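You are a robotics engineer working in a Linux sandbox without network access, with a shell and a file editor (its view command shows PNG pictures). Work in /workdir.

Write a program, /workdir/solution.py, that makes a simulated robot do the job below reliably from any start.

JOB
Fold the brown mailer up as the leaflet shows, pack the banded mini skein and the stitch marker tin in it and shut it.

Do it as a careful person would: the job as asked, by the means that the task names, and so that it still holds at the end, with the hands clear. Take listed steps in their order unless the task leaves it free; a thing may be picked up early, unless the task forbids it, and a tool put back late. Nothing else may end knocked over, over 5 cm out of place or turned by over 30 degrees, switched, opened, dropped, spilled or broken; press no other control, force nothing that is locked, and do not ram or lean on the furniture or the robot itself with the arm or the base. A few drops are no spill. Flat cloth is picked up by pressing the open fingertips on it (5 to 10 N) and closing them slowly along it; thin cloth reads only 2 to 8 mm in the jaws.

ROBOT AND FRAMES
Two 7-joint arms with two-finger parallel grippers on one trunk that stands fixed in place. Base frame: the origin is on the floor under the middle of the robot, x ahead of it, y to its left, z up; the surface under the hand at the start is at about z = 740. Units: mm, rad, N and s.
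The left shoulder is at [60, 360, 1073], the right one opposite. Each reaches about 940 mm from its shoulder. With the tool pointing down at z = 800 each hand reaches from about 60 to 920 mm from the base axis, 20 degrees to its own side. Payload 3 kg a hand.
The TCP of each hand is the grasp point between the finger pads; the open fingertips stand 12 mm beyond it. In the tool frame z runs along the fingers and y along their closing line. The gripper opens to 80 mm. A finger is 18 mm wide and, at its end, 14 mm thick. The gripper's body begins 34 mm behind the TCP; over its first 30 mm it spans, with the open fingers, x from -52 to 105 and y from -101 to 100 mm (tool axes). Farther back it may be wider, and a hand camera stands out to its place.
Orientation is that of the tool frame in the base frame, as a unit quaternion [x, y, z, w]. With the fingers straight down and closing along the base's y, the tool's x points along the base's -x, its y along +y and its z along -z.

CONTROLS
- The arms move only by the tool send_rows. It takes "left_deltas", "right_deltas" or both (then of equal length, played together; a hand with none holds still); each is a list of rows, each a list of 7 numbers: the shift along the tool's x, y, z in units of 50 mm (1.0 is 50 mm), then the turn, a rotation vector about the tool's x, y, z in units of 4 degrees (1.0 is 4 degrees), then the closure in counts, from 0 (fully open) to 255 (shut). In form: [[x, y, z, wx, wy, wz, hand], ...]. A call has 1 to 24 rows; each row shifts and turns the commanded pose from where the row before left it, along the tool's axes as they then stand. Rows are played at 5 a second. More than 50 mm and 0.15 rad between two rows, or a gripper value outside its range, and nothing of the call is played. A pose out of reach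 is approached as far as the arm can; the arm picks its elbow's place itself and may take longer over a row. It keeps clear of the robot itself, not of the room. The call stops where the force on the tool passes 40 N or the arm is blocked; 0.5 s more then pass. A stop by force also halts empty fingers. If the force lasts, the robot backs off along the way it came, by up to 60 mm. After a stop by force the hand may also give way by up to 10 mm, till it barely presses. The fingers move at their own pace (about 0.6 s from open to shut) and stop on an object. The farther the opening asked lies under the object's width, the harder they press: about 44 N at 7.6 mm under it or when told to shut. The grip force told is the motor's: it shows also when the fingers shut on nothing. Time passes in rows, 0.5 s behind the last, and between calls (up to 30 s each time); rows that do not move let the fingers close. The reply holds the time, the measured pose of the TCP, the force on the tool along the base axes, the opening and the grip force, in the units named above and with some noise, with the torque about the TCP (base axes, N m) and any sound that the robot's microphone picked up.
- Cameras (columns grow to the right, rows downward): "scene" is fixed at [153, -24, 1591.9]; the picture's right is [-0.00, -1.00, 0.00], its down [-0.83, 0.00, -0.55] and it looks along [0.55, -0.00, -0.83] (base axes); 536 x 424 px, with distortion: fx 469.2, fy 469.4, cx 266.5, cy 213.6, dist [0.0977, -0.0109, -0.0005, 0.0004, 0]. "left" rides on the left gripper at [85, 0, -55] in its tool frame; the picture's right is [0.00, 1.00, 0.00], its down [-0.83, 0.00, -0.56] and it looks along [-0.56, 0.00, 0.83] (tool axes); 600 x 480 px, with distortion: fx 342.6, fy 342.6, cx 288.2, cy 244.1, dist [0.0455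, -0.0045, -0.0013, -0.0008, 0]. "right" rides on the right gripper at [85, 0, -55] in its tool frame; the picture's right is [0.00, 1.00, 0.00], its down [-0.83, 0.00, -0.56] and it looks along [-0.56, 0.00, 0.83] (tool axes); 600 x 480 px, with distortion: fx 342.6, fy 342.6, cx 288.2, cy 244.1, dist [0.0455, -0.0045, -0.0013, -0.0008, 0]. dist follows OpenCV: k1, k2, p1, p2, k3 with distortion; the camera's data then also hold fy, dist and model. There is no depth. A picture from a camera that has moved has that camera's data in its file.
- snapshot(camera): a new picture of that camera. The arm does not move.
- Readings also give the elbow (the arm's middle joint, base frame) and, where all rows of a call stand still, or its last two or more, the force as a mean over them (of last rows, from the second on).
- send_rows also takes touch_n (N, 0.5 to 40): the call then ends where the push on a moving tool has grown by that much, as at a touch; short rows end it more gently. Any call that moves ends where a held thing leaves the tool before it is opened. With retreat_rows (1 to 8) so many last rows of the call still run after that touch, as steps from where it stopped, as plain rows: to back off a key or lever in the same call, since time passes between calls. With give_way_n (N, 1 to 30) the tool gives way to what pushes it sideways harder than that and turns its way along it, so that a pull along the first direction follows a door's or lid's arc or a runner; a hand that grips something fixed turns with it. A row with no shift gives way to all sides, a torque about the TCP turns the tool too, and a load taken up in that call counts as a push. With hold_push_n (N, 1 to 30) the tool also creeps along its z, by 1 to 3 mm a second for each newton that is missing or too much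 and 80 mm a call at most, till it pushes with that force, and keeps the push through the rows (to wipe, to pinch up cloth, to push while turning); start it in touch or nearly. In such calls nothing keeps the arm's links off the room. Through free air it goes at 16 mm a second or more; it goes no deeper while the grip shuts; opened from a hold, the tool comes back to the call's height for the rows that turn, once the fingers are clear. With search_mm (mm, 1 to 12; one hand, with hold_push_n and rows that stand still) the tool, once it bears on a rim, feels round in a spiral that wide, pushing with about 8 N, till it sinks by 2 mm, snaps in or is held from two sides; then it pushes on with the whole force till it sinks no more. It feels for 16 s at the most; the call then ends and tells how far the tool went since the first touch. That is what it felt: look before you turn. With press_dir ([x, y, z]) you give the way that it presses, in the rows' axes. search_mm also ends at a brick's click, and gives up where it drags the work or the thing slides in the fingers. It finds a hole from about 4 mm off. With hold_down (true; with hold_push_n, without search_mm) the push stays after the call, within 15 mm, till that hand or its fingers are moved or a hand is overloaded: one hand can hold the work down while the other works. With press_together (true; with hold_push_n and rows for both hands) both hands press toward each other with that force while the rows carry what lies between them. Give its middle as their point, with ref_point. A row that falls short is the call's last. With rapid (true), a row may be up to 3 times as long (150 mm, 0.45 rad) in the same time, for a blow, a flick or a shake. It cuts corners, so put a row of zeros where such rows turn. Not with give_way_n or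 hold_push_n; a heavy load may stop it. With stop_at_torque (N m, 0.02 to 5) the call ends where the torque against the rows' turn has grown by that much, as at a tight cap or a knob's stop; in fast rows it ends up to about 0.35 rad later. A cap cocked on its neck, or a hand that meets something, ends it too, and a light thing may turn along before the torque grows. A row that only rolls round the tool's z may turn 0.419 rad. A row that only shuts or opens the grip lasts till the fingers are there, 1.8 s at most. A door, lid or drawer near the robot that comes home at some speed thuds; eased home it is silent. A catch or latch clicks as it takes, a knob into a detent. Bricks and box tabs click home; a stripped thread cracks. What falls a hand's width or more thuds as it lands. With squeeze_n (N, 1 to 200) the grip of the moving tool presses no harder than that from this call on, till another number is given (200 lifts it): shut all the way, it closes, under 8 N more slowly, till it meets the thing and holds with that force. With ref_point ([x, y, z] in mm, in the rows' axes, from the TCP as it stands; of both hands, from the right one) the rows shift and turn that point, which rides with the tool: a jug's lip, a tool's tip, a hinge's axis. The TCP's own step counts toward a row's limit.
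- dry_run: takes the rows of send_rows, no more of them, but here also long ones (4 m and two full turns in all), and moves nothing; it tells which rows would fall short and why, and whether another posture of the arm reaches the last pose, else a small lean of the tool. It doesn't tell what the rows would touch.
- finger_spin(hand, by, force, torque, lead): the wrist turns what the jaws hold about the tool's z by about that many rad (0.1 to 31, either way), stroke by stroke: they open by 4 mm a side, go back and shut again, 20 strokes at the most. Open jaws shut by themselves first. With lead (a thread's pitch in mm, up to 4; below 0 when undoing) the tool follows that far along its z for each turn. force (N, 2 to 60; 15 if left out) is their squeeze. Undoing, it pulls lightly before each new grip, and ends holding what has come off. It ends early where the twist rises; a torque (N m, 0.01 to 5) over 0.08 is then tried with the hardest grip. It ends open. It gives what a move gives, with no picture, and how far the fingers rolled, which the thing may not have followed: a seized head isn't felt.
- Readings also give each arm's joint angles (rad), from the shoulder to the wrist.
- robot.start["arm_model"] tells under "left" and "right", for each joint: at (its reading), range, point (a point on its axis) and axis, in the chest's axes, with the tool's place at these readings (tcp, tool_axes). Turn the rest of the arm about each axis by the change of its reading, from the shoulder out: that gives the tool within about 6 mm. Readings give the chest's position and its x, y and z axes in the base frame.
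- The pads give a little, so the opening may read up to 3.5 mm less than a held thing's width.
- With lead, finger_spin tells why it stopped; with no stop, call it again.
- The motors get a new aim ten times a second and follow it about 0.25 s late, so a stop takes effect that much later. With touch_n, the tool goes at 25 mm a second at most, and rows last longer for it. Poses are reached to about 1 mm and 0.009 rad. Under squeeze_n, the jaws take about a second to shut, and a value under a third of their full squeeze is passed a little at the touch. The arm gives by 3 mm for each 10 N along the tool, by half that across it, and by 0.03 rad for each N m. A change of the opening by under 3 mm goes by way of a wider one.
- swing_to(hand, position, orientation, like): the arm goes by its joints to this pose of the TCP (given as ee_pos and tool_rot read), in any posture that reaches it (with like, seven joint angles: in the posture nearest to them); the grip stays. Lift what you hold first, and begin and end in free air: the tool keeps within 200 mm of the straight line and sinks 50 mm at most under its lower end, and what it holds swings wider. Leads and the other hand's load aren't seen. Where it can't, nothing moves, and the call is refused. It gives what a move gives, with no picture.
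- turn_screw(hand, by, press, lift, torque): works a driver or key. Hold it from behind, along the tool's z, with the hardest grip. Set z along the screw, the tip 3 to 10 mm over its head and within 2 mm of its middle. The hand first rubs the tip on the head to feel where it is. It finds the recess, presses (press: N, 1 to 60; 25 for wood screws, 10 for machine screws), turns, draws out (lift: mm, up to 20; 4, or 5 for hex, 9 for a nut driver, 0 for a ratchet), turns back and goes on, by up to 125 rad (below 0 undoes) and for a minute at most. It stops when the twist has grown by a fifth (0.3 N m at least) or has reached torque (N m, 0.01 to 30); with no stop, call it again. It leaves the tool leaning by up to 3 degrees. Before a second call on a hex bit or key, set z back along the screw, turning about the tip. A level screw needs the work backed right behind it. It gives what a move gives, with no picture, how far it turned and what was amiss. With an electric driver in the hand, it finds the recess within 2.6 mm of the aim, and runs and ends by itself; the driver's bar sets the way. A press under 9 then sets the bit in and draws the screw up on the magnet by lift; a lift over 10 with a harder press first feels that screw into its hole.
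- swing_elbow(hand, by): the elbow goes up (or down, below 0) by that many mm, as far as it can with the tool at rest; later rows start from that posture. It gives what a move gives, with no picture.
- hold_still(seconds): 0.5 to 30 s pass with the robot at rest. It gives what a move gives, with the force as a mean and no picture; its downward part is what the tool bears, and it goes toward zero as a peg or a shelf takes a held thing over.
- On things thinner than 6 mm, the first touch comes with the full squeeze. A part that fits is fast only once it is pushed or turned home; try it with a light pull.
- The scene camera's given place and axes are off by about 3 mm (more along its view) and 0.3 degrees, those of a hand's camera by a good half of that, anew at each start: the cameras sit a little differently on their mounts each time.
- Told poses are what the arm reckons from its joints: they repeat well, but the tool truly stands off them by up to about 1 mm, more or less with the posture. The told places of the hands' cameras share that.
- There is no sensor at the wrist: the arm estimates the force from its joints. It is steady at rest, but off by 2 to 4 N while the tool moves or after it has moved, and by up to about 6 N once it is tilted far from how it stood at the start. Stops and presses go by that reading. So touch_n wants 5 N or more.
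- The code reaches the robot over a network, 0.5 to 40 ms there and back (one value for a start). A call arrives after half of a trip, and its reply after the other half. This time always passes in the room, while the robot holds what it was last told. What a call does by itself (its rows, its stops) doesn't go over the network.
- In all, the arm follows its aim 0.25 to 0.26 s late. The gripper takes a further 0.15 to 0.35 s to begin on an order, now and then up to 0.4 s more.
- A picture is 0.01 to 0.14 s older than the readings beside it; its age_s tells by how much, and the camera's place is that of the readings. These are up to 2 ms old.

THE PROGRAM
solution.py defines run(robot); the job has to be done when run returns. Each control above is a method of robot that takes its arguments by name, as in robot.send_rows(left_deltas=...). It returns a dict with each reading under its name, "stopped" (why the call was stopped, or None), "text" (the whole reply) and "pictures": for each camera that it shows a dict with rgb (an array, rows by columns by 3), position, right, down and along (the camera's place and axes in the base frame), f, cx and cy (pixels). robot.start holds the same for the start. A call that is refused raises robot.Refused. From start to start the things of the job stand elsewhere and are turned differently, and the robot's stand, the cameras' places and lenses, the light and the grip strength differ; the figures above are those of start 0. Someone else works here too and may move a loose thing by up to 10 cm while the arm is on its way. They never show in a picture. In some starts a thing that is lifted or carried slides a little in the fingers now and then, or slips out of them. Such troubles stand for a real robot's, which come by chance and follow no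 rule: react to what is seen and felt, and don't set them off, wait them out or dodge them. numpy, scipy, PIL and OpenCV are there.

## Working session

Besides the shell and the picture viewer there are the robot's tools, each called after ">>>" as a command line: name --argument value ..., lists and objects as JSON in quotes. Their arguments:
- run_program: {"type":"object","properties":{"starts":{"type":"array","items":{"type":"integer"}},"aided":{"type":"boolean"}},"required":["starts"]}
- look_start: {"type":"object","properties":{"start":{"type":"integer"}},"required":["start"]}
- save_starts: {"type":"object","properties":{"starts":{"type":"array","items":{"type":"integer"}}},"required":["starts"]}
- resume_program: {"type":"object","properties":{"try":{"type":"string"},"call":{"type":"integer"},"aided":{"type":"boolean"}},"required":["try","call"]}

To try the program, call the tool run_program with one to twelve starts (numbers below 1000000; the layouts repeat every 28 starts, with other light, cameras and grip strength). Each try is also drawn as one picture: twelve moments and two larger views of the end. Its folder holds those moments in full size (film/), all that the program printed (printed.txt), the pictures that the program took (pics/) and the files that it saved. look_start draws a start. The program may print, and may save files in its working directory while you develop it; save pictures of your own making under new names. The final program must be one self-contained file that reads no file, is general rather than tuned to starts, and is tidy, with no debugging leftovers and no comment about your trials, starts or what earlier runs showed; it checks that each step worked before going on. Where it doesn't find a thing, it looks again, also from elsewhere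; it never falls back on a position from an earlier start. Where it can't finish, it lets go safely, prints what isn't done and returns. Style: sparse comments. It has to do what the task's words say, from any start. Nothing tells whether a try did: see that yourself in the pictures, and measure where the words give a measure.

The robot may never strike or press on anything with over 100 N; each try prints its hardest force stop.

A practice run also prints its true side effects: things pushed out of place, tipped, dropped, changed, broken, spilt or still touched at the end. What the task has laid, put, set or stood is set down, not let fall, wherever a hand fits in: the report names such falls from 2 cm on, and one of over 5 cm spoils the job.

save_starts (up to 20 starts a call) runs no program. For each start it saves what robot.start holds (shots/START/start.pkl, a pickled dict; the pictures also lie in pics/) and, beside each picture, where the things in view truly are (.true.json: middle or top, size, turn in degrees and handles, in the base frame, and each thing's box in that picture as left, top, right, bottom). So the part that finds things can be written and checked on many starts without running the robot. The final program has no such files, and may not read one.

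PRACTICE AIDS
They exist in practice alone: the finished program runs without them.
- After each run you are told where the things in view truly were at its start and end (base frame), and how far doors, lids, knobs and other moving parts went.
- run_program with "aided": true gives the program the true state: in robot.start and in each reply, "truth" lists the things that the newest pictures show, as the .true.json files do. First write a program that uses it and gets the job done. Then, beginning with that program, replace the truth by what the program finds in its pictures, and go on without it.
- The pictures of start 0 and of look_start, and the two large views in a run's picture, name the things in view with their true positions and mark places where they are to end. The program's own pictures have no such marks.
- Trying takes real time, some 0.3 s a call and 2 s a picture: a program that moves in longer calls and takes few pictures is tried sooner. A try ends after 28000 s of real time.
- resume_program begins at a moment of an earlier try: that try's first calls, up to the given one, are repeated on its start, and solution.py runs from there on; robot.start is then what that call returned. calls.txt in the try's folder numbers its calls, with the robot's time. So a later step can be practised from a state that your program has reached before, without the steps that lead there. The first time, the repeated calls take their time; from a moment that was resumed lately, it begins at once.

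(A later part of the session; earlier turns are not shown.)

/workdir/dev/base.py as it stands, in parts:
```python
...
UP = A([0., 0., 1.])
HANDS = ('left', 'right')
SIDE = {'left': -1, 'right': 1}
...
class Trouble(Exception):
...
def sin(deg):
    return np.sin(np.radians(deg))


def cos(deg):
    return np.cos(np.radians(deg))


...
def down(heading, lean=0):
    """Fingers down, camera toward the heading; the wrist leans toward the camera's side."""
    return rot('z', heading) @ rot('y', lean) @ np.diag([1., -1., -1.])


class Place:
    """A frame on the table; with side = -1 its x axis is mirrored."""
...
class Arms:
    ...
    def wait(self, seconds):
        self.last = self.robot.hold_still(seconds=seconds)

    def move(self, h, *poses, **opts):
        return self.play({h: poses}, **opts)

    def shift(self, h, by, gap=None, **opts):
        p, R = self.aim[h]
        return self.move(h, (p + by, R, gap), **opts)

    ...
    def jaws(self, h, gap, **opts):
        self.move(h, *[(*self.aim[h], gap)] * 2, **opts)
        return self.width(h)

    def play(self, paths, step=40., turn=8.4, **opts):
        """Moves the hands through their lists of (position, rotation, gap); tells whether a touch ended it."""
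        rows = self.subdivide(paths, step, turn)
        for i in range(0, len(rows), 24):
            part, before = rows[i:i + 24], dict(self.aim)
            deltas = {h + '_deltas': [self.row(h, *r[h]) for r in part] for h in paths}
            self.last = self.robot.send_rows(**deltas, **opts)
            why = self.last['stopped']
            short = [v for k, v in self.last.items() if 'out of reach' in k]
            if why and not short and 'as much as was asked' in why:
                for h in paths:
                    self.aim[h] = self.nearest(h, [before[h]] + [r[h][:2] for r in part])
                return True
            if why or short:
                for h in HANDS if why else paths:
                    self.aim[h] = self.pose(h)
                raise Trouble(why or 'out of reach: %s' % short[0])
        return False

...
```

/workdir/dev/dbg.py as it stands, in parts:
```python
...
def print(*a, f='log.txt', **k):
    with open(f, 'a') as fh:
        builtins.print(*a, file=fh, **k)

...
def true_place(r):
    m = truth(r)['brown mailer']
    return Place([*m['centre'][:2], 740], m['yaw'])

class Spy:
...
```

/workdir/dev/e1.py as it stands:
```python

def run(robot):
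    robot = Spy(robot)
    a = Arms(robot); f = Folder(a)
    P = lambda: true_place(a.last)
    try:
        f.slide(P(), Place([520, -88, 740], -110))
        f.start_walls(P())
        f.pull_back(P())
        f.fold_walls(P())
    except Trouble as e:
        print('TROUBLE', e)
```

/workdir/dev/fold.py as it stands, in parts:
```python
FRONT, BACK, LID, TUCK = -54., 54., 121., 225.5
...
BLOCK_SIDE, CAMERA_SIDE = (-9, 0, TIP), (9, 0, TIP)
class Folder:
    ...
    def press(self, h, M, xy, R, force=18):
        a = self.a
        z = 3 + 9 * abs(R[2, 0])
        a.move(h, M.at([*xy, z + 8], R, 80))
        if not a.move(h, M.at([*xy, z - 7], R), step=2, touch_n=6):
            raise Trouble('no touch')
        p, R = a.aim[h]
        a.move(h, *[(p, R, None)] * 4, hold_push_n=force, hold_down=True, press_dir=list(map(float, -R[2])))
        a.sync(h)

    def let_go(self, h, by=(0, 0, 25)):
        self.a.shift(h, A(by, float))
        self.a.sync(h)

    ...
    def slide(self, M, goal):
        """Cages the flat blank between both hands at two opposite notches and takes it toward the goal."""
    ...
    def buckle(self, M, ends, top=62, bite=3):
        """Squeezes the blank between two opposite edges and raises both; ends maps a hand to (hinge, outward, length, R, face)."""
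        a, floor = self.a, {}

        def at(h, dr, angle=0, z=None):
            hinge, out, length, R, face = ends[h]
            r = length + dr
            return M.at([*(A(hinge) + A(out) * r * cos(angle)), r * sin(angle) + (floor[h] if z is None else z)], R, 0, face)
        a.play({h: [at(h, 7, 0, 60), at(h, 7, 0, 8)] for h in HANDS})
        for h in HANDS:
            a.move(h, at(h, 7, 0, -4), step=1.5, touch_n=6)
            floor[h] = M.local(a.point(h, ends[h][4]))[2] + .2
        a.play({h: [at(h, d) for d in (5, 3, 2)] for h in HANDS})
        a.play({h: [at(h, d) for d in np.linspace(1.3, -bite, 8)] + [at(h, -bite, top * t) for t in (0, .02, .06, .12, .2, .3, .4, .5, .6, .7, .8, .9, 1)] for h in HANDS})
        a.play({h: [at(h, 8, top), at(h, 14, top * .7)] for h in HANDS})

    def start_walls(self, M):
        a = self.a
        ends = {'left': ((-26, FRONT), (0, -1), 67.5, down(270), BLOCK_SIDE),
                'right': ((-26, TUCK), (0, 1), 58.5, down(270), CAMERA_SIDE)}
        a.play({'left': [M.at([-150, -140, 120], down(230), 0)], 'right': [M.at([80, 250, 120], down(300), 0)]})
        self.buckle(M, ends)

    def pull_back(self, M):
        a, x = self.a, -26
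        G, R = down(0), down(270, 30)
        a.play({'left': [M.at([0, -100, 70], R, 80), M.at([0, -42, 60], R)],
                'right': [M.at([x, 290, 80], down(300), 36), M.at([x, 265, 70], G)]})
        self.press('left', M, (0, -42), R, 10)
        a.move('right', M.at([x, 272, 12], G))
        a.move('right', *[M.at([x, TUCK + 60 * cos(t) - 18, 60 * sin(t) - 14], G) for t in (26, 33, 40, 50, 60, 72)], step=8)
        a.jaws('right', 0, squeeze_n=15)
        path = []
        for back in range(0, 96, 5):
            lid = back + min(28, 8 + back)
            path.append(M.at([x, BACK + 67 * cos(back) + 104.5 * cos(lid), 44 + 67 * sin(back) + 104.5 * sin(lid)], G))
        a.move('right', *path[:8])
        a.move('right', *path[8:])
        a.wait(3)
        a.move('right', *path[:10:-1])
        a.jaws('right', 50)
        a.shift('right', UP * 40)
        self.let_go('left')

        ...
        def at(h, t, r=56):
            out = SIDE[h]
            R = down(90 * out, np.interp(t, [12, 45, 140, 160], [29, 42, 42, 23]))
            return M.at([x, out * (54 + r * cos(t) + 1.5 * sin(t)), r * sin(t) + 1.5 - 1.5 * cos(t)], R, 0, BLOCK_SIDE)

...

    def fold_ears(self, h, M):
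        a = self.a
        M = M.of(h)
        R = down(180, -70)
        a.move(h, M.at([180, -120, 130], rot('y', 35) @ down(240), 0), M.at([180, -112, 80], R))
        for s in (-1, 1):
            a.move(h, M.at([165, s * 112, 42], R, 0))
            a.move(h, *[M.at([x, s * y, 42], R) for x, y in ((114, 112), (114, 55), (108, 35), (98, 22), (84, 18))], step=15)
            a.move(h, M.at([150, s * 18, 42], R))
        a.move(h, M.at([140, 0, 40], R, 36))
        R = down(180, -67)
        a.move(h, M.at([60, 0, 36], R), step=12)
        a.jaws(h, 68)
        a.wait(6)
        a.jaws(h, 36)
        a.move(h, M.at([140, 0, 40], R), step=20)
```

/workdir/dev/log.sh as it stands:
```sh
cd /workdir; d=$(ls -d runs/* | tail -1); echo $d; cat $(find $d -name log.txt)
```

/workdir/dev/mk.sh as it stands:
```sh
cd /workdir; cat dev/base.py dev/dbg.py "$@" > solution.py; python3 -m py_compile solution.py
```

>>> run_program --starts '[27]' --aided true

```text
start 27: the program ran to its end; ended at 62 s after 29 calls; force stops 1, the hardest at 48 N; side effects: yarn box flap is still touched; yarn box front is still touched; picture: runs/022_start27/film.png
truly, at the start (base frame, mm): brown mailer middle [535.0, -109.0, 741.0], turned -112.0 degrees; banded mini skein middle [793.0, 150.0, 752.0], turned 133.0 degrees; brown mailer inside top [539.0, -111.0, 743.0], turned -112.0 degrees; stitch marker tin middle [324.0, -184.0, 749.0], turned -124.0 degrees; brown mailer right inner wall middle [461.0, -295.0, 741.0], turned to 0.0 degrees (shut 90.0, open 0.0); brown mailer right wall top middle [475.0, -261.0, 741.0], turned to 0.0 degrees (shut 90.0, open 0.0); brown mailer right outer wall middle [488.0, -227.0, 741.0], turned to -0.0 degrees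 (shut 90.0, open 0.0); brown mailer right front ear middle [413.0, -183.0, 741.0], turned to -0.0 degrees (shut 90.0, open 0.0); brown mailer right back ear middle [573.0, -247.0, 741.0], turned to 0.0 degrees (shut 90.0, open 0.0); brown mailer left inner wall middle [609.0, 77.0, 741.0], turned to 0.0 degrees (shut 90.0, open 0.0); brown mailer left wall top middle [596.0, 43.0, 741.0], turned to 0.0 degrees (shut 90.0, open 0.0); brown mailer front wall middle [454.0, -77.0, 741.0], turned to 0.0 degrees (shut 90.0, open 0.0); brown mailer right lid wing middle [657.0, -272.0, 741.0], turned to 0.0 degrees (shut 90.0, open 0.0); brown mailer left outer wall middle [582.0, 9.0, 741.0], turned to -0.0 degrees (shut 90.0, open 0.0); brown mailer back wall middle [617.0, -141.0, 741.0], turned to -0.0 degrees (shut 90.0, open 0.0); brown mailer left front ear middle [497.0, 29.0, 741.0], turned to -0.0 degrees (shut 90.0, open 0.0)
truly, at the end (base frame, mm): brown mailer middle [479.0, -80.0, 743.0], turned -110.0 degrees; banded mini skein middle [793.0, 150.0, 752.0], turned 133.0 degrees; brown mailer inside top [483.0, -81.0, 744.0], turned -110.0 degrees; stitch marker tin middle [324.0, -184.0, 749.0], turned -124.0 degrees; brown mailer front wall middle [411.0, -56.0, 772.0], turned to 54.8 degrees (shut 90.0, open 0.0); brown mailer tuck flap middle [626.0, -132.0, 818.0], turned to -140.0 degrees (shut 90.0, open 0.0); brown mailer lid middle [603.0, -124.0, 793.0], turned to 79.2 degrees (shut 90.0, open 0.0); brown mailer left front ear middle [450.0, 51.0, 772.0], turned to 0.7 degrees (shut 90.0, open 0.0); brown mailer left lid wing middle [638.0, -23.0, 793.0], turned to 0.1 degrees (shut 90.0, open 0.0); brown mailer back wall middle [562.0, -109.0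, 741.0], turned to 1.7 degrees (shut 90.0, open 0.0); brown mailer left outer wall middle [522.0, 40.0, 743.0], turned to 0.1 degrees (shut 90.0, open 0.0); brown mailer left back ear middle [599.0, -1.0, 742.0], turned to 0.6 degrees (shut 90.0, open 0.0); brown mailer right lid wing middle [567.0, -224.0, 793.0], turned to 0.0 degrees (shut 90.0, open 0.0); brown mailer right front ear middle [374.0, -163.0, 772.0], turned to 0.1 degrees (shut 90.0, open 0.0); brown mailer left wall top middle [534.0, 74.0, 743.0], turned to -0.0 degrees (shut 90.0, open 0.0); brown mailer right outer wall middle [437.0, -200.0, 743.0], turned to 0.1 degrees (shut 90.0, open 0.0)
truly, parts that move: brown mailer right inner wall turns from 90 (shut) to 0 (open) degrees: 0 at the start, 0 to 0 on the way, 0 at the end; brown mailer right wall top turns from 90 (shut) to 0 (open) degrees: 0 at the start, 0 to 0 on the way, 0 at the end; brown mailer right outer wall turns from 90 (shut) to 0 (open) degrees: -0 at the start, -0 to 4.3 on the way, 0.1 at the end; brown mailer right front ear turns from 90 (shut) to 0 (open) degrees: -0 at the start, -0 to 0.1 on the way, 0.1 at the end; brown mailer right back ear turns from 90 (shut) to 0 (open) degrees: 0 at the start, 0 to 0.2 on the way, 0.2 at the end; brown mailer left inner wall turns from 90 (shut) to 0 (open) degrees: 0 at the start, 0 to 0 on the way, -0 at the end; brown mailer left wall top turns from 90 (shut) to 0 (open) degrees: 0 at the start, 0 to 0 on the way, -0 at the end; brown mailer front wall turns from 90 (shut) to 0 (open) degrees: 0 at the start, 0 to 62.2 on the way, 54.8 at the end
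```

```bash
cd /workdir; sh dev/log.sh | cut -c1-260 | tail -n +11
```

```text
10 20s buckle l(-26 -132 -0.3)F(0 -1 1)w0.0 r(-27 295 -0.2)F(-1 1 2)w0.0  | 524 -89 742 y-110 t0 
11 25s buckle l(-28 -95 60.0)F(0 -7 5)w0.0 r(-28 264 54.2)F(2 8 5)w0.0 F=62 tuck=62 | 524 -91 741 y-110 t0 
12 26s buckle l(-29 -121 56.3)F(1 0 0)w0.0 r(-29 287 49.6)F(-2 0 1)w0.0 F=27 tuck=27 | 523 -91 741 y-110 t0 
13 29s pull_back l(-0 -41 60.3)F(-1 -0 -1)w79.8 r(-26 266 70.5)F(-0 2 0)w36.1 F=27 tuck=27 | 523 -91 741 y-110 t0 
14 30s press l(0 -41 16.3)F(-1 -0 1)w79.8 F=27 tuck=27 | 523 -91 741 y-110 t0 
15 32s press l(-0 -41 7.1)F(-0 -1 0)w79.8 F=27 tuck=27 | 523 -91 742 y-110 t0 touch
16 33s press l(-0 -41 6.9)F(-3 -2 9)w79.8 F=27 tuck=27 | 523 -91 741 y-110 t0 
17 34s pull_back r(-26 273 13.4)F(1 -0 1)w36.1 F=27 tuck=20 | 523 -91 742 y-110 t0 
18 36s pull_back r(-26 228 45.8)F(2 5 1)w36.4 F=27 tuck=71 | 523 -91 741 y-110 t0 
19 39s pull_back r(-26 226 45.2)F(0 0 2)w2.5 F=27 tuck=89 | 523 -91 741 y-110 t0 
20 41s pull_back r(-27 158 177.4)F(-0 4 0)w2.8 F=27 B=14 lid=43 tuck=29 lo=1 | 522 -91 748 y-110 t7 
21 45s pull_back r(-27 -1 200.1)F(-2 5 2)w3.4 F=30 B=15 lid=104 tuck=-52 lo=4 ro=4 | 516 -89 768 y-110 t30 
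22 48s pull_back F=30 B=15 lid=104 tuck=-52 lo=4 ro=4 | 516 -89 768 y-110 t30 
23 51s pull_back r(-27 107 203.1)F(1 0 -0)w2.8 F=28 B=4 lid=74 tuck=-4 lo=4 ro=4 | 522 -91 756 y-110 t16 
24 52s pull_back r(-27 104 203.3)F(0 -0 1)w49.3 F=28 lid=56 tuck=-4 | 524 -92 742 y-110 t0 
25 53s pull_back r(-27 104 243.2)F(-0 2 -0)w49.3 F=28 lid=56 tuck=-4 | 524 -92 742 y-110 t0 
26 54s let_go l(0 -42 26.8)F(-1 -0 -2)w79.8 F=28 lid=56 tuck=-4 | 524 -91 742 y-110 t0 
27 56s fold_walls l(-26 -137 7.9)F(-1 -1 -1)w0.0 F=28 lid=56 tuck=-4 | 524 -91 742 y-110 t0 
28 61s fold_walls r(-30 210 52.2)F(-1 2 2)w0.0 F=51 lid=61 tuck=-111 | 472 -77 742 y-110 t1 
29 62s both l(-30 -78 14.2)F(-2 -4 2)w0.0 r(-30 172 57.5)F(-1 5 3)w0.0 F=55 B=2 lid=79 tuck=-140 | 479 -80 743 y-110 t2 stopped in row 6 (right hand): the force on the tool passed its limit at 48 N (the readings are from after the stop); the commande
TROUBLE stopped in row 6 (right hand): the force on the tool passed its limit at 48 N (the readings are from after the stop); the commanded pose is now the measured one
```

```bash
cd /workdir; python3 - <<'E'
s=open('dev/fold.py').read()
s=s.replace("G, R = down(0), down(270, 30)","G, R = down(0), down(270, 20)")
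s=s.replace("M.at([0, -42, 60], R)],","M.at([0, 5, 60], R)],").replace("self.press('left', M, (0, -42), R, 10)","self.press('left', M, (0, 5), R, 12)")
s=s.replace("range(0, 96, 5)","range(0, 86, 5)").replace("min(28, 8 + back)","min(24, 8 + back)").replace("path[:10:-1]","path[:9:-1]")
open('dev/fold.py','w').write(s)
E
sh dev/mk.sh dev/fold.py dev/e1.py
```

```text
(no output)
```

>>> run_program --starts '[27]' --aided true

```text
start 27: the program ran to its end; ended at 43 s after 21 calls; force stops 0; side effects: yarn box is still touched; yarn box flap is still touched; picture: runs/023_start27/film.png
truly, at the start (base frame, mm): brown mailer middle [535.0, -109.0, 741.0], turned -112.0 degrees; banded mini skein middle [793.0, 150.0, 752.0], turned 133.0 degrees; brown mailer inside top [539.0, -111.0, 743.0], turned -112.0 degrees; stitch marker tin middle [324.0, -184.0, 749.0], turned -124.0 degrees; brown mailer right inner wall middle [461.0, -295.0, 741.0], turned to 0.0 degrees (shut 90.0, open 0.0); brown mailer right wall top middle [475.0, -261.0, 741.0], turned to 0.0 degrees (shut 90.0, open 0.0); brown mailer right outer wall middle [488.0, -227.0, 741.0], turned to -0.0 degrees (shut 90.0, open 0.0); brown mailer right front ear middle [413.0, -183.0, 741.0], turned to -0.0 degrees (shut 90.0, open 0.0); brown mailer right back ear middle [573.0, -247.0, 741.0], turned to 0.0 degrees (shut 90.0, open 0.0); brown mailer left inner wall middle [609.0, 77.0, 741.0], turned to 0.0 degrees (shut 90.0, open 0.0); brown mailer left wall top middle [596.0, 43.0, 741.0], turned to 0.0 degrees (shut 90.0, open 0.0); brown mailer front wall middle [454.0, -77.0, 741.0], turned to 0.0 degrees (shut 90.0, open 0.0); brown mailer right lid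 wing middle [657.0, -272.0, 741.0], turned to 0.0 degrees (shut 90.0, open 0.0); brown mailer left outer wall middle [582.0, 9.0, 741.0], turned to -0.0 degrees (shut 90.0, open 0.0); brown mailer back wall middle [617.0, -141.0, 741.0], turned to -0.0 degrees (shut 90.0, open 0.0); brown mailer left front ear middle [497.0, 29.0, 741.0], turned to -0.0 degrees (shut 90.0, open 0.0)
truly, at the end (base frame, mm): brown mailer middle [538.0, -95.0, 741.0], turned -111.0 degrees; banded mini skein middle [793.0, 150.0, 752.0], turned 133.0 degrees; stitch marker tin middle [324.0, -184.0, 749.0], turned -124.0 degrees; brown mailer tuck flap middle [584.0, -112.0, 942.0], turned to -3.0 degrees (shut 90.0, open 0.0); brown mailer back wall middle [592.0, -115.0, 775.0], turned to 84.3 degrees (shut 90.0, open 0.0); brown mailer lid middle [590.0, -114.0, 860.0], turned to 11.1 degrees (shut 90.0, open 0.0); brown mailer right outer wall middle [494.0, -214.0, 741.0], turned to 0.0 degrees (shut 90.0, open 0.0); brown mailer left back ear middle [631.0, -8.0, 773.0], turned to 0.1 degrees (shut 90.0, open 0.0); brown mailer left outer wall middle [583.0, 24.0, 741.0], turned to 0.0 degrees (shut 90.0, open 0.0); brown mailer left lid wing middle [628.0, -14.0, 860.0], turned to 0.1 degrees (shut 90.0, open 0.0); brown mailer left front ear middle [498.0, 42.0, 746.0], turned to -0.0 degrees (shut 90.0, open 0.0); brown mailer right wall top middle [481.0, -248.0, 742.0], turned to 0.1 degrees (shut 90.0, open 0.0); brown mailer left wall top middle [595.0, 59.0, 742.0], turned to 0.0 degrees (shut 90.0, open 0.0); brown mailer right inner wall middle [468.0, -282.0, 742.0], turned to 0.2 degrees (shut 90.0, open 0.0); brown mailer left inner wall middle [608.0, 93.0,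 742.0], turned to -0.0 degrees (shut 90.0, open 0.0); mailer leaflet middle [899.0, -317.0, 873.0], turned -135.0 degrees
truly, parts that move: brown mailer right inner wall turns from 90 (shut) to 0 (open) degrees: 0 at the start, 0 to 0.2 on the way, 0.2 at the end; brown mailer right wall top turns from 90 (shut) to 0 (open) degrees: 0 at the start, 0 to 0.1 on the way, 0.1 at the end; brown mailer right outer wall turns from 90 (shut) to 0 (open) degrees: -0 at the start, -0 to -0 on the way, 0 at the end; brown mailer right front ear turns from 90 (shut) to 0 (open) degrees: -0 at the start, -0 to -0 on the way, -0 at the end; brown mailer right back ear turns from 90 (shut) to 0 (open) degrees: 0 at the start, 0 to 0 on the way, 0 at the end; brown mailer left inner wall turns from 90 (shut) to 0 (open) degrees: 0 at the start, 0 to 0 on the way, -0 at the end; brown mailer left wall top turns from 90 (shut) to 0 (open) degrees: 0 at the start, 0 to 0 on the way, 0 at the end; brown mailer front wall turns from 90 (shut) to 0 (open) degrees: 0 at the start, 0 to 24.9 on the way, 7.6 at the end
```

```bash
cd /workdir; sh dev/log.sh | cut -c1-260 | tail -n +14
```

```text
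13 28s pull_back l(0 5 59.6)F(-0 -2 -1)w79.8 r(-26 266 69.6)F(0 -0 2)w36.1 F=8 tuck=38 | 538 -94 742 y-110 t0 
14 28s press l(1 4 13.8)F(-0 1 -1)w79.8 F=8 tuck=38 | 538 -94 742 y-110 t0 
15 30s press l(-1 5 6.0)F(-0 -1 1)w79.8 F=8 tuck=38 | 538 -95 741 y-110 t0 touch
16 32s press l(-1 5 5.7)F(-1 -2 12)w79.8 F=8 tuck=38 | 538 -95 741 y-110 t0 
17 33s pull_back r(-27 272 13.3)F(2 1 3)w36.1 F=8 tuck=20 | 538 -95 741 y-110 t0 
18 35s pull_back r(-31 227 44.2)F(-0 4 0)w36.4 F=8 tuck=72 | 538 -95 741 y-111 t0 
19 39s pull_back r(-27 226 44.5)F(-0 2 3)w2.5 F=8 tuck=90 | 538 -95 741 y-110 t0 
20 41s pull_back r(-31 162 173.7)F(-1 5 2)w2.8 F=8 B=41 lid=14 tuck=38 | 538 -95 741 y-111 t0 
21 43s pull_back r(-30 48 215.7)F(-0 3 6)w2.8 F=8 B=84 lid=11 tuck=-3 | 538 -95 741 y-111 t0 right hand out of reach, approached as far as the arm can: row 9 (row 9: the arm would meet the other arm; short by 9.0 mm and 0.0
TROUBLE out of reach: row 9 (row 9: the arm would meet the other arm; short by 9.0 mm and 0.0 rad)
```

```bash
cd /workdir; sh dev/log.sh | cut -c1-260 | sed -n 8,13p;  sed -n 7,12p runs/022_start27/log.txt
```

```text
7 13s buckle l(-26 -138 7.9)F(1 0 -0)w0.0 r(-26 300 7.1)F(1 1 -0)w0.0  | 524 -89 742 y-111 t0 
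8 15s buckle l(-26 -138 -0.2)F(1 -0 1)w0.0  | 524 -89 742 y-111 t0 touch
9 18s buckle r(-27 300 -0.3)F(-0 2 0)w0.0  | 524 -89 742 y-111 t0 touch
10 19s buckle l(-26 -133 0.0)F(0 -1 -0)w0.0 r(-27 296 0.2)F(0 2 1)w0.0  | 524 -89 742 y-111 t0 
11 23s buckle l(-28 -118 57.1)F(-0 -14 3)w0.0 r(-24 245 60.6)F(2 7 16)w0.0 F=25 B=10 tuck=80 | 543 -97 751 y-110 t10 
12 24s buckle l(-28 -137 56.2)F(1 0 -0)w0.0 r(-21 273 49.0)F(-0 0 0)w0.0 F=8 tuck=38 | 538 -94 742 y-110 t0 
7 15s buckle l(-26 -137 7.9)F(1 -1 1)w0.0 r(-26 300 7.5)F(1 1 0)w0.0  | 524 -89 742 y-110 t0 
8 17s buckle l(-26 -137 -0.2)F(1 -1 1)w0.0  | 524 -89 742 y-110 t0 touch
9 19s buckle r(-27 301 -0.1)F(0 0 2)w0.0  | 524 -89 742 y-110 t0 touch
10 20s buckle l(-26 -132 -0.3)F(0 -1 1)w0.0 r(-27 295 -0.2)F(-1 1 2)w0.0  | 524 -89 742 y-110 t0 
11 25s buckle l(-28 -95 60.0)F(0 -7 5)w0.0 r(-28 264 54.2)F(2 8 5)w0.0 F=62 tuck=62 | 524 -91 741 y-110 t0 
12 26s buckle l(-29 -121 56.3)F(1 0 0)w0.0 r(-29 287 49.6)F(-2 0 1)w0.0 F=27 tuck=27 | 523 -91 741 y-110 t0 
```

```bash
cd /workdir; python3 - <<'E'
s=open('dev/fold.py').read()
s=s.replace("top=62","top=48").replace("(0, .02, .06, .12, .2, .3, .4, .5, .6, .7, .8, .9, 1)","(0, .03, .1, .22, .36, .5, .64, .77, .89, 1, 1, 1, 1)")
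s=s.replace("range(0, 86, 5)","range(0, 76, 5)").replace("path[:9:-1]","path[:8:-1]")
open('dev/fold.py','w').write(s)
E
sh dev/mk.sh dev/fold.py dev/e1.py
```

```text
(no output)
```

>>> run_program --starts '[27]' --aided true

```text
start 27: the program ran to its end; ended at 83 s after 34 calls; force stops 0; side effects: yarn box front is still touched; picture: runs/024_start27/film.png
truly, at the start (base frame, mm): brown mailer middle [535.0, -109.0, 741.0], turned -112.0 degrees; banded mini skein middle [793.0, 150.0, 752.0], turned 133.0 degrees; brown mailer inside top [539.0, -111.0, 743.0], turned -112.0 degrees; stitch marker tin middle [324.0, -184.0, 749.0], turned -124.0 degrees; brown mailer right inner wall middle [461.0, -295.0, 741.0], turned to 0.0 degrees (shut 90.0, open 0.0); brown mailer right wall top middle [475.0, -261.0, 741.0], turned to 0.0 degrees (shut 90.0, open 0.0); brown mailer right outer wall middle [488.0, -227.0, 741.0], turned to -0.0 degrees (shut 90.0, open 0.0); brown mailer right front ear middle [413.0, -183.0, 741.0], turned to -0.0 degrees (shut 90.0, open 0.0); brown mailer right back ear middle [573.0, -247.0, 741.0], turned to 0.0 degrees (shut 90.0, open 0.0); brown mailer left inner wall middle [609.0, 77.0, 741.0], turned to 0.0 degrees (shut 90.0, open 0.0); brown mailer left wall top middle [596.0, 43.0, 741.0], turned to 0.0 degrees (shut 90.0, open 0.0); brown mailer front wall middle [454.0, -77.0, 741.0], turned to 0.0 degrees (shut 90.0, open 0.0); brown mailer right lid wing middle [657.0, -272.0, 741.0], turned to 0.0 degrees (shut 90.0, open 0.0); brown mailer left outer wall middle [582.0, 9.0, 741.0], turned to -0.0 degrees (shut 90.0, open 0.0); brown mailer back wall middle [617.0, -141.0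, 741.0], turned to -0.0 degrees (shut 90.0, open 0.0); brown mailer left front ear middle [497.0, 29.0, 741.0], turned to -0.0 degrees (shut 90.0, open 0.0)
truly, at the end (base frame, mm): brown mailer middle [456.0, -75.0, 789.0], turned -110.0 degrees; banded mini skein middle [793.0, 150.0, 752.0], turned 133.0 degrees; brown mailer inside top [459.0, -77.0, 787.0], turned -110.0 degrees; stitch marker tin middle [324.0, -184.0, 749.0], turned -124.0 degrees; brown mailer lid middle [603.0, -129.0, 744.0], turned to 0.4 degrees (shut 90.0, open 0.0); brown mailer tuck flap middle [671.0, -154.0, 764.0], turned to 50.0 degrees (shut 90.0, open 0.0); brown mailer front wall middle [405.0, -57.0, 856.0], turned to 15.0 degrees (shut 90.0, open 0.0); brown mailer left lid wing middle [640.0, -29.0, 745.0], turned to 0.3 degrees (shut 90.0, open 0.0); brown mailer left outer wall middle [500.0, 44.0, 789.0], turned to 0.3 degrees (shut 90.0, open 0.0); brown mailer left front ear middle [445.0, 50.0, 856.0], turned to 1.4 degrees (shut 90.0, open 0.0); brown mailer back wall middle [523.0, -100.0, 748.0], turned to 42.7 degrees (shut 90.0, open 0.0); brown mailer left wall top middle [512.0, 78.0, 790.0], turned to 0.0 degrees (shut 90.0, open 0.0); brown mailer left back ear middle [560.0, 8.0, 749.0], turned to 0.2 degrees (shut 90.0, open 0.0); brown mailer right lid wing middle [566.0, -229.0, 744.0], turned to 0.1 degrees (shut 90.0, open 0.0); brown mailer right front ear middle [366.0, -164.0, 855.0], turned to -0.0 degrees (shut 90.0, open 0.0); brown mailer right outer wall middle [412.0, -195.0, 788.0], turned to 0.1 degrees (shut 90.0, open 0.0)
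truly, parts that move: brown mailer right inner wall turns from 90 (shut) to 0 (open) degrees: 0 at the start, 0 to 0 on the way, 0 at the end; brown mailer right wall top turns from 90 (shut) to 0 (open) degrees: 0 at the start, 0 to 0 on the way, 0 at the end; brown mailer right outer wall turns from 90 (shut) to 0 (open) degrees: -0 at the start, -0 to 0.3 on the way, 0.1 at the end; brown mailer right front ear turns from 90 (shut) to 0 (open) degrees: -0 at the start, -0 to -0 on the way, -0 at the end; brown mailer right back ear turns from 90 (shut) to 0 (open) degrees: 0 at the start, 0 to 0.1 on the way, 0.1 at the end; brown mailer left inner wall turns from 90 (shut) to 0 (open) degrees: 0 at the start, 0 to 0 on the way, -0 at the end; brown mailer left wall top turns from 90 (shut) to 0 (open) degrees: 0 at the start, 0 to 0 on the way, 0 at the end; brown mailer front wall turns from 90 (shut) to 0 (open) degrees: 0 at the start, -2.7 to 40.1 on the way, 15 at the end
```

```bash
cd /workdir; sh dev/log.sh | cut -c1-260 | tail -n +12
```

```text
11 23s buckle l(-27 -113 48.1)F(0 -8 2)w0.0 r(-25 274 47.3)F(1 10 7)w0.0 F=40 B=1 tuck=50 | 527 -91 743 y-111 t1 
12 24s buckle l(-29 -130 45.0)F(0 0 1)w0.0 r(-22 296 40.2)F(2 0 -0)w0.0 F=15 tuck=22 | 523 -89 742 y-110 t0 
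13 27s pull_back l(-1 5 60.0)F(-1 -2 -1)w79.8 r(-26 265 70.8)F(0 -0 0)w36.1 F=15 tuck=22 | 523 -89 742 y-110 t0 
14 28s press l(-0 4 14.3)F(-0 0 -1)w79.8 F=15 tuck=22 | 523 -89 742 y-110 t0 
15 30s press l(-1 3 5.7)F(-0 -1 0)w79.8 F=15 tuck=22 | 524 -90 741 y-110 t0 touch
16 32s press l(-1 4 5.4)F(-2 -4 11)w79.8 F=15 tuck=22 | 524 -90 741 y-110 t0 
17 33s pull_back r(-26 271 12.3)F(2 1 0)w36.1 F=15 tuck=18 | 524 -90 741 y-110 t0 
18 35s pull_back r(-26 228 46.4)F(1 5 2)w36.4 F=15 tuck=71 | 523 -90 741 y-110 t0 
19 38s pull_back r(-27 226 45.5)F(-1 4 1)w2.5 F=15 tuck=89 | 523 -90 741 y-110 t0 
20 40s pull_back r(-27 163 173.9)F(-0 4 2)w2.8 F=15 B=41 lid=14 tuck=38 | 523 -90 741 y-110 t0 
21 42s pull_back r(-28 55 215.7)F(2 3 5)w2.8 F=15 B=83 lid=10 | 523 -90 741 y-110 t0 
22 46s pull_back F=15 B=84 lid=10 tuck=-1 | 524 -90 741 y-110 t0 
23 48s pull_back r(-27 138 193.1)F(1 3 5)w2.5 F=15 B=56 lid=6 tuck=29 | 524 -90 741 y-110 t0 
24 50s pull_back r(-27 137 193.6)F(-1 1 1)w49.8 F=15 B=53 lid=2 tuck=27 | 524 -90 741 y-110 t0 
25 51s pull_back r(-27 137 229.6)F(0 1 1)w49.8 F=15 B=39 tuck=24 | 524 -90 741 y-110 t0 
26 52s let_go l(-1 4 23.7)F(0 -1 -1)w79.8 F=15 B=39 tuck=24 | 523 -90 741 y-110 t0 
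27 54s fold_walls l(-27 -137 8.0)F(-1 -1 0)w0.0 F=15 B=39 tuck=24 | 523 -90 741 y-110 t0 
28 58s fold_walls r(-28 189 51.5)F(1 -0 -0)w0.0 F=15 B=34 tuck=24 | 489 -87 759 y-108 t18 
29 62s both l(-36 -14 51.8)F(-2 -11 8)w0.0 r(-33 78 50.9)F(2 11 1)w0.0 F=-3 B=61 lid=11 tuck=103 lfe=1 | 491 -89 789 y-109 t61 
30 65s both l(-37 -14 45.9)F(-1 -1 0)w0.0 r(-36 32 20.0)F(0 0 -0)w0.0 F=6 B=54 lfe=1 | 499 -92 788 y-110 t55 
31 72s fold_walls F=6 B=53 lfe=1 | 499 -92 788 y-110 t55 
32 74s both l(-37 -46 21.0)F(-0 -1 2)w0.0 r(-36 -1 46.5)F(-0 -0 -2)w0.0 F=32 B=40 lfe=1 | 554 -112 777 y-109 t40 
33 81s fold_walls F=33 B=39 lfe=1 | 554 -112 776 y-109 t40 
34 83s both l(-35 -22 43.8)F(-1 1 -1)w0.0 r(-34 162 41.5)F(-0 -0 0)w0.0 F=15 B=43 tuck=49 lfe=1 | 456 -75 789 y-110 t46 
```

```bash
cd /workdir; python3 - <<'E'
s=open('dev/fold.py').read()
old=s[s.index("    def pull_back("):s.index("    def fold_ears")]
new='''    def on_wall(self, h, M, angle, r=56):
        """The pose in which the left hand bears on the front wall, or the right on the back wall, at that angle."""
        out = SIDE[h]
        R = down(90 * out, np.interp(angle, [12, 45, 140, 160], [27, 42, 42, 23]))
        return M.at([-26, out * (54 + r * cos(angle) + 1.5 * sin(angle)), r * sin(angle) + 1.5 - 1.5 * cos(angle)], R, 0, BLOCK_SIDE)

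    def fold_front(self, M):
        a = self.a
        R = down(90, 28)
        a.play({'right': [M.at([0, 200, 110], down(0), 80), M.at([10, 38, 60], R)],
                'left': [M.at([-26, -145, 40], down(270, 20)), self.on_wall('left', M, 7, 76)]})
        self.press('right', M, (10, 38), R, 12)
        a.move('left', self.on_wall('left', M, 9, 64), self.on_wall('left', M, 15, 60), step=4)
        a.move('left', *[self.on_wall('left', M, t) for t in range(25, 136, 10)])
        a.move('left', *[self.on_wall('left', M, t) for t in range(138, 155, 2)])
        self.let_go('right')

    def pull_back(self, M):
        a, x = self.a, -10
        G = down(0)
        a.move('right', M.at([x, 150, 60], down(90, 10), 36), M.at([x, 265, 70], G), M.at([x, 272, 10], G))
        a.move('right', *[M.at([x, TUCK + 60 * cos(t) - 18, 60 * sin(t) - 14], G) for t in (26, 33, 40, 50, 60, 72)], step=8)
        a.jaws('right', 0, squeeze_n=15)
        path = []
        for back in range(0, 91, 5):
            lid = back + min(22, 8 + back)
            path.append(M.at([x, BACK + 66 * cos(back) + 103.5 * cos(lid), 44 + 66 * sin(back) + 103.5 * sin(lid)], G))
        a.move('right', *path[:8])
        a.move('right', *path[8:])
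        a.wait(3)
        a.move('right', *path[:10:-1])
        a.jaws('right', 50)
        a.shift('right', UP * 40)

    def fold_back(self, M):
        a, x = self.a, -26

        def both(*pairs, **opts):
            a.play({h: [self.on_wall(h, M, t[i]) for t in pairs] for i, h in enumerate(HANDS)}, **opts)
        a.move('right', M.at([x, 220, 270], down(45), 0), M.at([x, 255, 220], down(90)), M.at([x, 250, 100], down(90, 5)), M.at([x, 200, 42], down(90, 35)))
        a.move('right', *[self.on_wall('right', M, t) for t in (40, 50, 60, 70, 80, 90)], step=15)
        both((154, 95), (145, 105), (135, 115), (125, 125), *[(118, t) for t in range(134, 161, 2)])
        a.wait(6)
        both((115, 145), (112, 125), (105, 110), (95, 95), (80, 80), (65, 60), (55, 45))

'''
s=s.replace(old,new)
open('dev/fold.py','w').write(s)
E
cat > dev/e1.py <<'E'

def run(robot):
    robot = Spy(robot)
    a = Arms(robot); f = Folder(a)
    P = lambda: true_place(a.last)
    try:
        f.slide(P(), Place([520, -88, 740], -110))
        f.start_walls(P())
        M = P()
        f.fold_front(M)
        f.pull_back(M)
        f.fold_back(M)
    except Trouble as e:
        print('TROUBLE', e)
E
sh dev/mk.sh dev/fold.py dev/e1.py
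```

```text
(no output)
```

>>> run_program --starts '[27]' --aided true

```text
start 27: the program ran to its end; ended at 15 s after 8 calls; force stops 1, the hardest at 40 N; side effects: none; picture: runs/025_start27/film.png
truly, at the start (base frame, mm): brown mailer middle [535.0, -109.0, 741.0], turned -112.0 degrees; banded mini skein middle [793.0, 150.0, 752.0], turned 133.0 degrees; brown mailer inside top [539.0, -111.0, 743.0], turned -112.0 degrees; stitch marker tin middle [324.0, -184.0, 749.0], turned -124.0 degrees; brown mailer right inner wall middle [461.0, -295.0, 741.0], turned to 0.0 degrees (shut 90.0, open 0.0); brown mailer right wall top middle [475.0, -261.0, 741.0], turned to 0.0 degrees (shut 90.0, open 0.0); brown mailer right outer wall middle [488.0, -227.0, 741.0], turned to -0.0 degrees (shut 90.0, open 0.0); brown mailer right front ear middle [413.0, -183.0, 741.0], turned to -0.0 degrees (shut 90.0, open 0.0); brown mailer right back ear middle [573.0, -247.0, 741.0], turned to 0.0 degrees (shut 90.0, open 0.0); brown mailer left inner wall middle [609.0, 77.0, 741.0], turned to 0.0 degrees (shut 90.0, open 0.0); brown mailer left wall top middle [596.0, 43.0, 741.0], turned to 0.0 degrees (shut 90.0, open 0.0); brown mailer front wall middle [454.0, -77.0, 741.0], turned to 0.0 degrees (shut 90.0, open 0.0); brown mailer right lid wing middle [657.0, -272.0, 741.0], turned to 0.0 degrees (shut 90.0, open 0.0); brown mailer left outer wall middle [582.0, 9.0, 741.0], turned to -0.0 degrees (shut 90.0, open 0.0); brown mailer back wall middle [617.0, -141.0, 741.0], turned to -0.0 degrees (shut 90.0, open 0.0); brown mailer left front ear middle [497.0, 29.0, 741.0], turned to -0.0 degrees (shut 90.0, open 0.0)
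truly, at the end (base frame, mm): brown mailer middle [524.0, -89.0, 742.0], turned -111.0 degrees; banded mini skein middle [793.0, 150.0, 752.0], turned 133.0 degrees; brown mailer inside top [528.0, -91.0, 743.0], turned -111.0 degrees; stitch marker tin middle [324.0, -184.0, 749.0], turned -124.0 degrees; brown mailer tuck flap middle [764.0, -179.0, 742.0], turned to 0.0 degrees (shut 90.0, open 0.0); brown mailer front wall middle [442.0, -59.0, 742.0], turned to -0.0 degrees (shut 90.0, open 0.0); brown mailer left front ear middle [483.0, 48.0, 742.0], turned to 0.2 degrees (shut 90.0, open 0.0); brown mailer lid middle [687.0, -150.0, 741.0], turned to 0.0 degrees (shut 90.0, open 0.0); brown mailer right front ear middle [404.0, -166.0, 742.0], turned to 0.0 degrees (shut 90.0, open 0.0); brown mailer left lid wing middle [724.0, -50.0, 742.0], turned to 0.0 degrees (shut 90.0, open 0.0); mailer leaflet middle [899.0, -317.0, 873.0], turned -135.0 degrees; brown mailer left outer wall middle [569.0, 30.0, 742.0], turned to 0.0 degrees (shut 90.0, open 0.0); brown mailer right lid wing middle [649.0, -250.0, 742.0], turned to 0.0 degrees (shut 90.0, open 0.0); brown mailer left wall top middle [582.0, 64.0, 742.0], turned to 0.0 degrees (shut 90.0, open 0.0); brown mailer right outer wall middle [480.0, -208.0, 742.0], turned to 0.0 degrees (shut 90.0, open 0.0); brown mailer back wall middle [606.0, -120.0, 741.0], turned to 0.0 degrees (shut 90.0, open 0.0)
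truly, parts that move: brown mailer right inner wall turns from 90 (shut) to 0 (open) degrees: 0 at the start, 0 to 0 on the way, 0 at the end; brown mailer right wall top turns from 90 (shut) to 0 (open) degrees: 0 at the start, 0 to 0 on the way, 0 at the end; brown mailer right outer wall turns from 90 (shut) to 0 (open) degrees: -0 at the start, -0 to -0 on the way, 0 at the end; brown mailer right front ear turns from 90 (shut) to 0 (open) degrees: -0 at the start, -0 to -0 on the way, 0 at the end; brown mailer right back ear turns from 90 (shut) to 0 (open) degrees: 0 at the start, 0 to 0.2 on the way, 0.2 at the end; brown mailer left inner wall turns from 90 (shut) to 0 (open) degrees: 0 at the start, 0 to 0 on the way, 0 at the end; brown mailer left wall top turns from 90 (shut) to 0 (open) degrees: 0 at the start, 0 to 0 on the way, 0 at the end; brown mailer front wall turns from 90 (shut) to 0 (open) degrees: 0 at the start, 0 to 0 on the way, -0 at the end
```

```bash
cd /workdir; sh dev/log.sh | cut -c1-260 | tail -n +12
```

```text
(no output)
```

```bash
cd /workdir; sh dev/log.sh | cut -c1-360 | tail -n 4; cat runs/025_start27/calls.txt | tail -3 | cut -c1-400; cat runs/025_start27/printed.txt | tail
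```

```text
6 11s start_walls l(-151 -140 119.9)F(1 0 -0)w0.0 r(79 250 119.0)F(1 -0 0)w0.0  | 524 -89 742 y-111 t0 
7 13s buckle l(-26 -138 7.5)F(1 0 -1)w0.0 r(-26 300 7.6)F(0 1 0)w0.0  | 524 -89 742 y-111 t0 
8 15s buckle l(-26 -138 -0.2)F(1 0 1)w14.0  | 524 -89 742 y-111 t0 stopped in row 7 (left hand): the force on the tool passed its limit at 40 N (the readings are from after the stop); the commanded
TROUBLE stopped in row 7 (left hand): the force on the tool passed its limit at 40 N (the readings are from after the stop); the commanded pose is now the measured one
6 11.2 s send_rows
7 13.2 s send_rows
8 15.0 s send_rows
```

```bash
cd /workdir; python3 - <<'E'
s=open('dev/base.py').read()
s=s.replace("""                raise Trouble(why or""","""                if why and 'touch_n' in opts and 'force on the tool' in why:
                    return True
                raise Trouble(why or""")
open('dev/base.py','w').write(s)
s=open('dev/fold.py').read()
s=s.replace("at(h, 7, 0, 60), at(h, 7, 0, 8)]","at(h, 7, 0, 60), at(h, 7, 0, 12), at(h, 7, 0, 4)]").replace("at(h, 7, 0, -4), step=1.5,","at(h, 7, 0, -4), step=.6,")
s=s.replace("a.move(h, M.at([*xy, z + 8], R, 80))","a.move(h, M.at([*xy, z + 12], R, 80), M.at([*xy, z + 4], R))").replace("M.at([*xy, z - 7], R), step=2,","M.at([*xy, z - 5], R), step=.8,")
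open('dev/fold.py','w').write(s)
E
sh dev/mk.sh dev/fold.py dev/e1.py
```

```text
(no output)
```

>>> run_program --starts '[27]' --aided true

```text
start 27: the program ran to its end; ended at 71 s after 30 calls; force stops 0; side effects: none; picture: runs/026_start27/film.png
truly, at the start (base frame, mm): brown mailer middle [535.0, -109.0, 741.0], turned -112.0 degrees; banded mini skein middle [793.0, 150.0, 752.0], turned 133.0 degrees; brown mailer inside top [539.0, -111.0, 743.0], turned -112.0 degrees; stitch marker tin middle [324.0, -184.0, 749.0], turned -124.0 degrees; brown mailer right inner wall middle [461.0, -295.0, 741.0], turned to 0.0 degrees (shut 90.0, open 0.0); brown mailer right wall top middle [475.0, -261.0, 741.0], turned to 0.0 degrees (shut 90.0, open 0.0); brown mailer right outer wall middle [488.0, -227.0, 741.0], turned to -0.0 degrees (shut 90.0, open 0.0); brown mailer right front ear middle [413.0, -183.0, 741.0], turned to -0.0 degrees (shut 90.0, open 0.0); brown mailer right back ear middle [573.0, -247.0, 741.0], turned to 0.0 degrees (shut 90.0, open 0.0); brown mailer left inner wall middle [609.0, 77.0, 741.0], turned to 0.0 degrees (shut 90.0, open 0.0); brown mailer left wall top middle [596.0, 43.0, 741.0], turned to 0.0 degrees (shut 90.0, open 0.0); brown mailer front wall middle [454.0, -77.0, 741.0], turned to 0.0 degrees (shut 90.0, open 0.0); brown mailer right lid wing middle [657.0, -272.0, 741.0], turned to 0.0 degrees (shut 90.0, open 0.0); brown mailer left outer wall middle [582.0, 9.0, 741.0], turned to -0.0 degrees (shut 90.0, open 0.0); brown mailer back wall middle [617.0, -141.0, 741.0], turned to -0.0 degrees (shut 90.0, open 0.0); brown mailer left front ear middle [497.0, 29.0, 741.0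], turned to -0.0 degrees (shut 90.0, open 0.0)
truly, at the end (base frame, mm): brown mailer middle [521.0, -88.0, 742.0], turned -110.0 degrees; banded mini skein middle [793.0, 150.0, 752.0], turned 133.0 degrees; brown mailer inside top [524.0, -89.0, 743.0], turned -110.0 degrees; stitch marker tin middle [324.0, -184.0, 749.0], turned -124.0 degrees; brown mailer tuck flap middle [759.0, -175.0, 754.0], turned to 22.4 degrees (shut 90.0, open 0.0); brown mailer lid middle [684.0, -147.0, 742.0], turned to 0.3 degrees (shut 90.0, open 0.0); brown mailer front wall middle [439.0, -58.0, 743.0], turned to 3.4 degrees (shut 90.0, open 0.0); brown mailer back wall middle [603.0, -118.0, 741.0], turned to 0.0 degrees (shut 90.0, open 0.0); brown mailer left outer wall middle [564.0, 32.0, 742.0], turned to -0.0 degrees (shut 90.0, open 0.0); brown mailer left lid wing middle [720.0, -47.0, 742.0], turned to 0.1 degrees (shut 90.0, open 0.0); brown mailer left front ear middle [479.0, 49.0, 744.0], turned to 0.6 degrees (shut 90.0, open 0.0); brown mailer left back ear middle [641.0, -10.0, 742.0], turned to 0.2 degrees (shut 90.0, open 0.0); brown mailer left wall top middle [577.0, 66.0, 742.0], turned to 0.0 degrees (shut 90.0, open 0.0); brown mailer right lid wing middle [647.0, -247.0, 742.0], turned to 0.1 degrees (shut 90.0, open 0.0); brown mailer right outer wall middle [477.0, -207.0, 742.0], turned to 0.1 degrees (shut 90.0, open 0.0); brown mailer right front ear middle [401.0, -165.0, 743.0], turned to -0.0 degrees (shut 90.0, open 0.0)
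truly, parts that move: brown mailer right inner wall turns from 90 (shut) to 0 (open) degrees: 0 at the start, 0 to 0 on the way, 0 at the end; brown mailer right wall top turns from 90 (shut) to 0 (open) degrees: 0 at the start, -0.1 to 0 on the way, -0.1 at the end; brown mailer right outer wall turns from 90 (shut) to 0 (open) degrees: -0 at the start, -0 to 0.2 on the way, 0.1 at the end; brown mailer right front ear turns from 90 (shut) to 0 (open) degrees: -0 at the start, -0 to -0 on the way, -0 at the end; brown mailer right back ear turns from 90 (shut) to 0 (open) degrees: 0 at the start, 0 to 0.2 on the way, 0.2 at the end; brown mailer left inner wall turns from 90 (shut) to 0 (open) degrees: 0 at the start, 0 to 0 on the way, 0 at the end; brown mailer left wall top turns from 90 (shut) to 0 (open) degrees: 0 at the start, 0 to 0 on the way, 0 at the end; brown mailer front wall turns from 90 (shut) to 0 (open) degrees: 0 at the start, 0 to 17.3 on the way, 3.4 at the end
```

```bash
cd /workdir; sh dev/log.sh | cut -c1-260 | tail -n +12
```

```text
11 26s buckle l(-27 -122 47.1)F(1 -16 4)w0.0 r(-28 269 50.6)F(1 13 11)w0.0 F=17 B=9 tuck=56 | 533 -94 750 y-110 t9 
12 27s buckle l(-27 -138 44.9)F(1 0 -0)w0.0 r(-27 288 39.6)F(0 1 -0)w0.0 F=3 tuck=25 | 531 -92 742 y-110 t0 
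13 32s fold_front l(-27 -137 6.2)F(-1 -0 -1)w0.0 r(8 38 59.6)F(0 0 -1)w79.8 F=3 | 531 -92 742 y-110 t0 
14 33s press r(9 39 11.1)F(-0 1 0)w79.8 F=3 | 531 -92 742 y-110 t0 
15 36s press r(8 39 7.2)F(0 -1 0)w79.8 F=3 | 531 -92 741 y-110 t0 touch
16 37s press r(8 39 7.0)F(4 -4 11)w79.8 F=3 | 531 -92 741 y-110 t0 
17 38s fold_front l(-27 -120 12.2)F(-1 -0 -1)w0.0 F=3 | 531 -92 741 y-110 t0 
18 41s fold_front l(-26 -23 36.5)F(-1 -1 0)w0.0 F=3 | 532 -92 741 y-110 t0 
19 44s fold_front l(-26 -13 23.8)F(-0 -1 -1)w0.0 F=3 | 532 -92 741 y-110 t0 
20 44s let_go r(9 38 26.8)F(-0 1 -1)w79.8 F=3 | 532 -92 741 y-110 t0 
21 48s pull_back r(-9 271 11.0)F(-0 -1 1)w36.1 F=3 tuck=17 | 532 -92 742 y-110 t0 
22 51s pull_back r(-9 237 43.4)F(1 1 -0)w36.1 F=3 tuck=22 | 521 -88 742 y-110 t0 
23 53s pull_back r(-9 236 43.3)F(0 1 2)w0.0 F=3 tuck=22 | 521 -88 742 y-110 t0 
24 55s pull_back r(-10 175 169.3)F(1 0 -1)w0.0 F=3 tuck=22 | 521 -88 742 y-110 t0 
25 58s pull_back r(-10 26 206.9)F(0 1 1)w0.0 F=3 | 521 -88 742 y-110 t0 
26 62s pull_back F=3 | 521 -88 742 y-110 t0 
27 64s pull_back r(-9 126 200.0)F(-1 -0 0)w0.0 F=3 | 521 -88 742 y-110 t0 
28 65s pull_back r(-9 126 200.0)F(-1 -0 -0)w50.1 F=3 | 521 -88 742 y-110 t0 
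29 66s pull_back r(-10 126 239.4)F(-0 1 -1)w50.1 F=3 | 521 -88 742 y-110 t0 
30 70s fold_back r(-25 220 54.2)F(-1 1 2)w0.0 F=3 tuck=22 | 521 -88 742 y-110 t0 right hand out of reach, approached as far as the arm can: row 20 (row 20: the arm is stretched; short by 15.0 mm and 0.105 rad)
TROUBLE out of reach: row 20 (row 20: the arm is stretched; short by 15.0 mm and 0.105 rad)
```

```bash
cd /workdir; python3 - <<'E'
s=open('dev/fold.py').read()
s=s.replace("""            r = length + dr
""","""            r = length + dr
            R = Rot.from_rotvec(np.radians(min(angle, 24)) * np.cross([*out, 0], UP)).as_matrix() @ R
""")
s=s.replace("(0, .03, .1, .22, .36, .5, .64, .77, .89, 1, 1, 1, 1)","(0, .03, .09, .18, .28, .39, .5, .62, .75, .88, 1, 1, 1, 1)")
s=s.replace("M.at([x, 250, 100], down(90, 5)), M.at([x, 200, 42], down(90, 35)))","M.at([x, 250, 60], down(90)), M.at([x, 195, 25], down(90, 15)), M.at([x, 150, 25], down(90, 30)))")
open('dev/fold.py','w').write(s)
E
cat > dev/logs.sh <<'E'
cd /workdir; for d in $(ls -d runs/* | tail -$1); do echo $d; cut -c1-${4:-200} $d/log.txt | sed -n "$2,$3p"; done; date
E
sh dev/mk.sh dev/fold.py dev/e1.py
```

```text
(no output)
```

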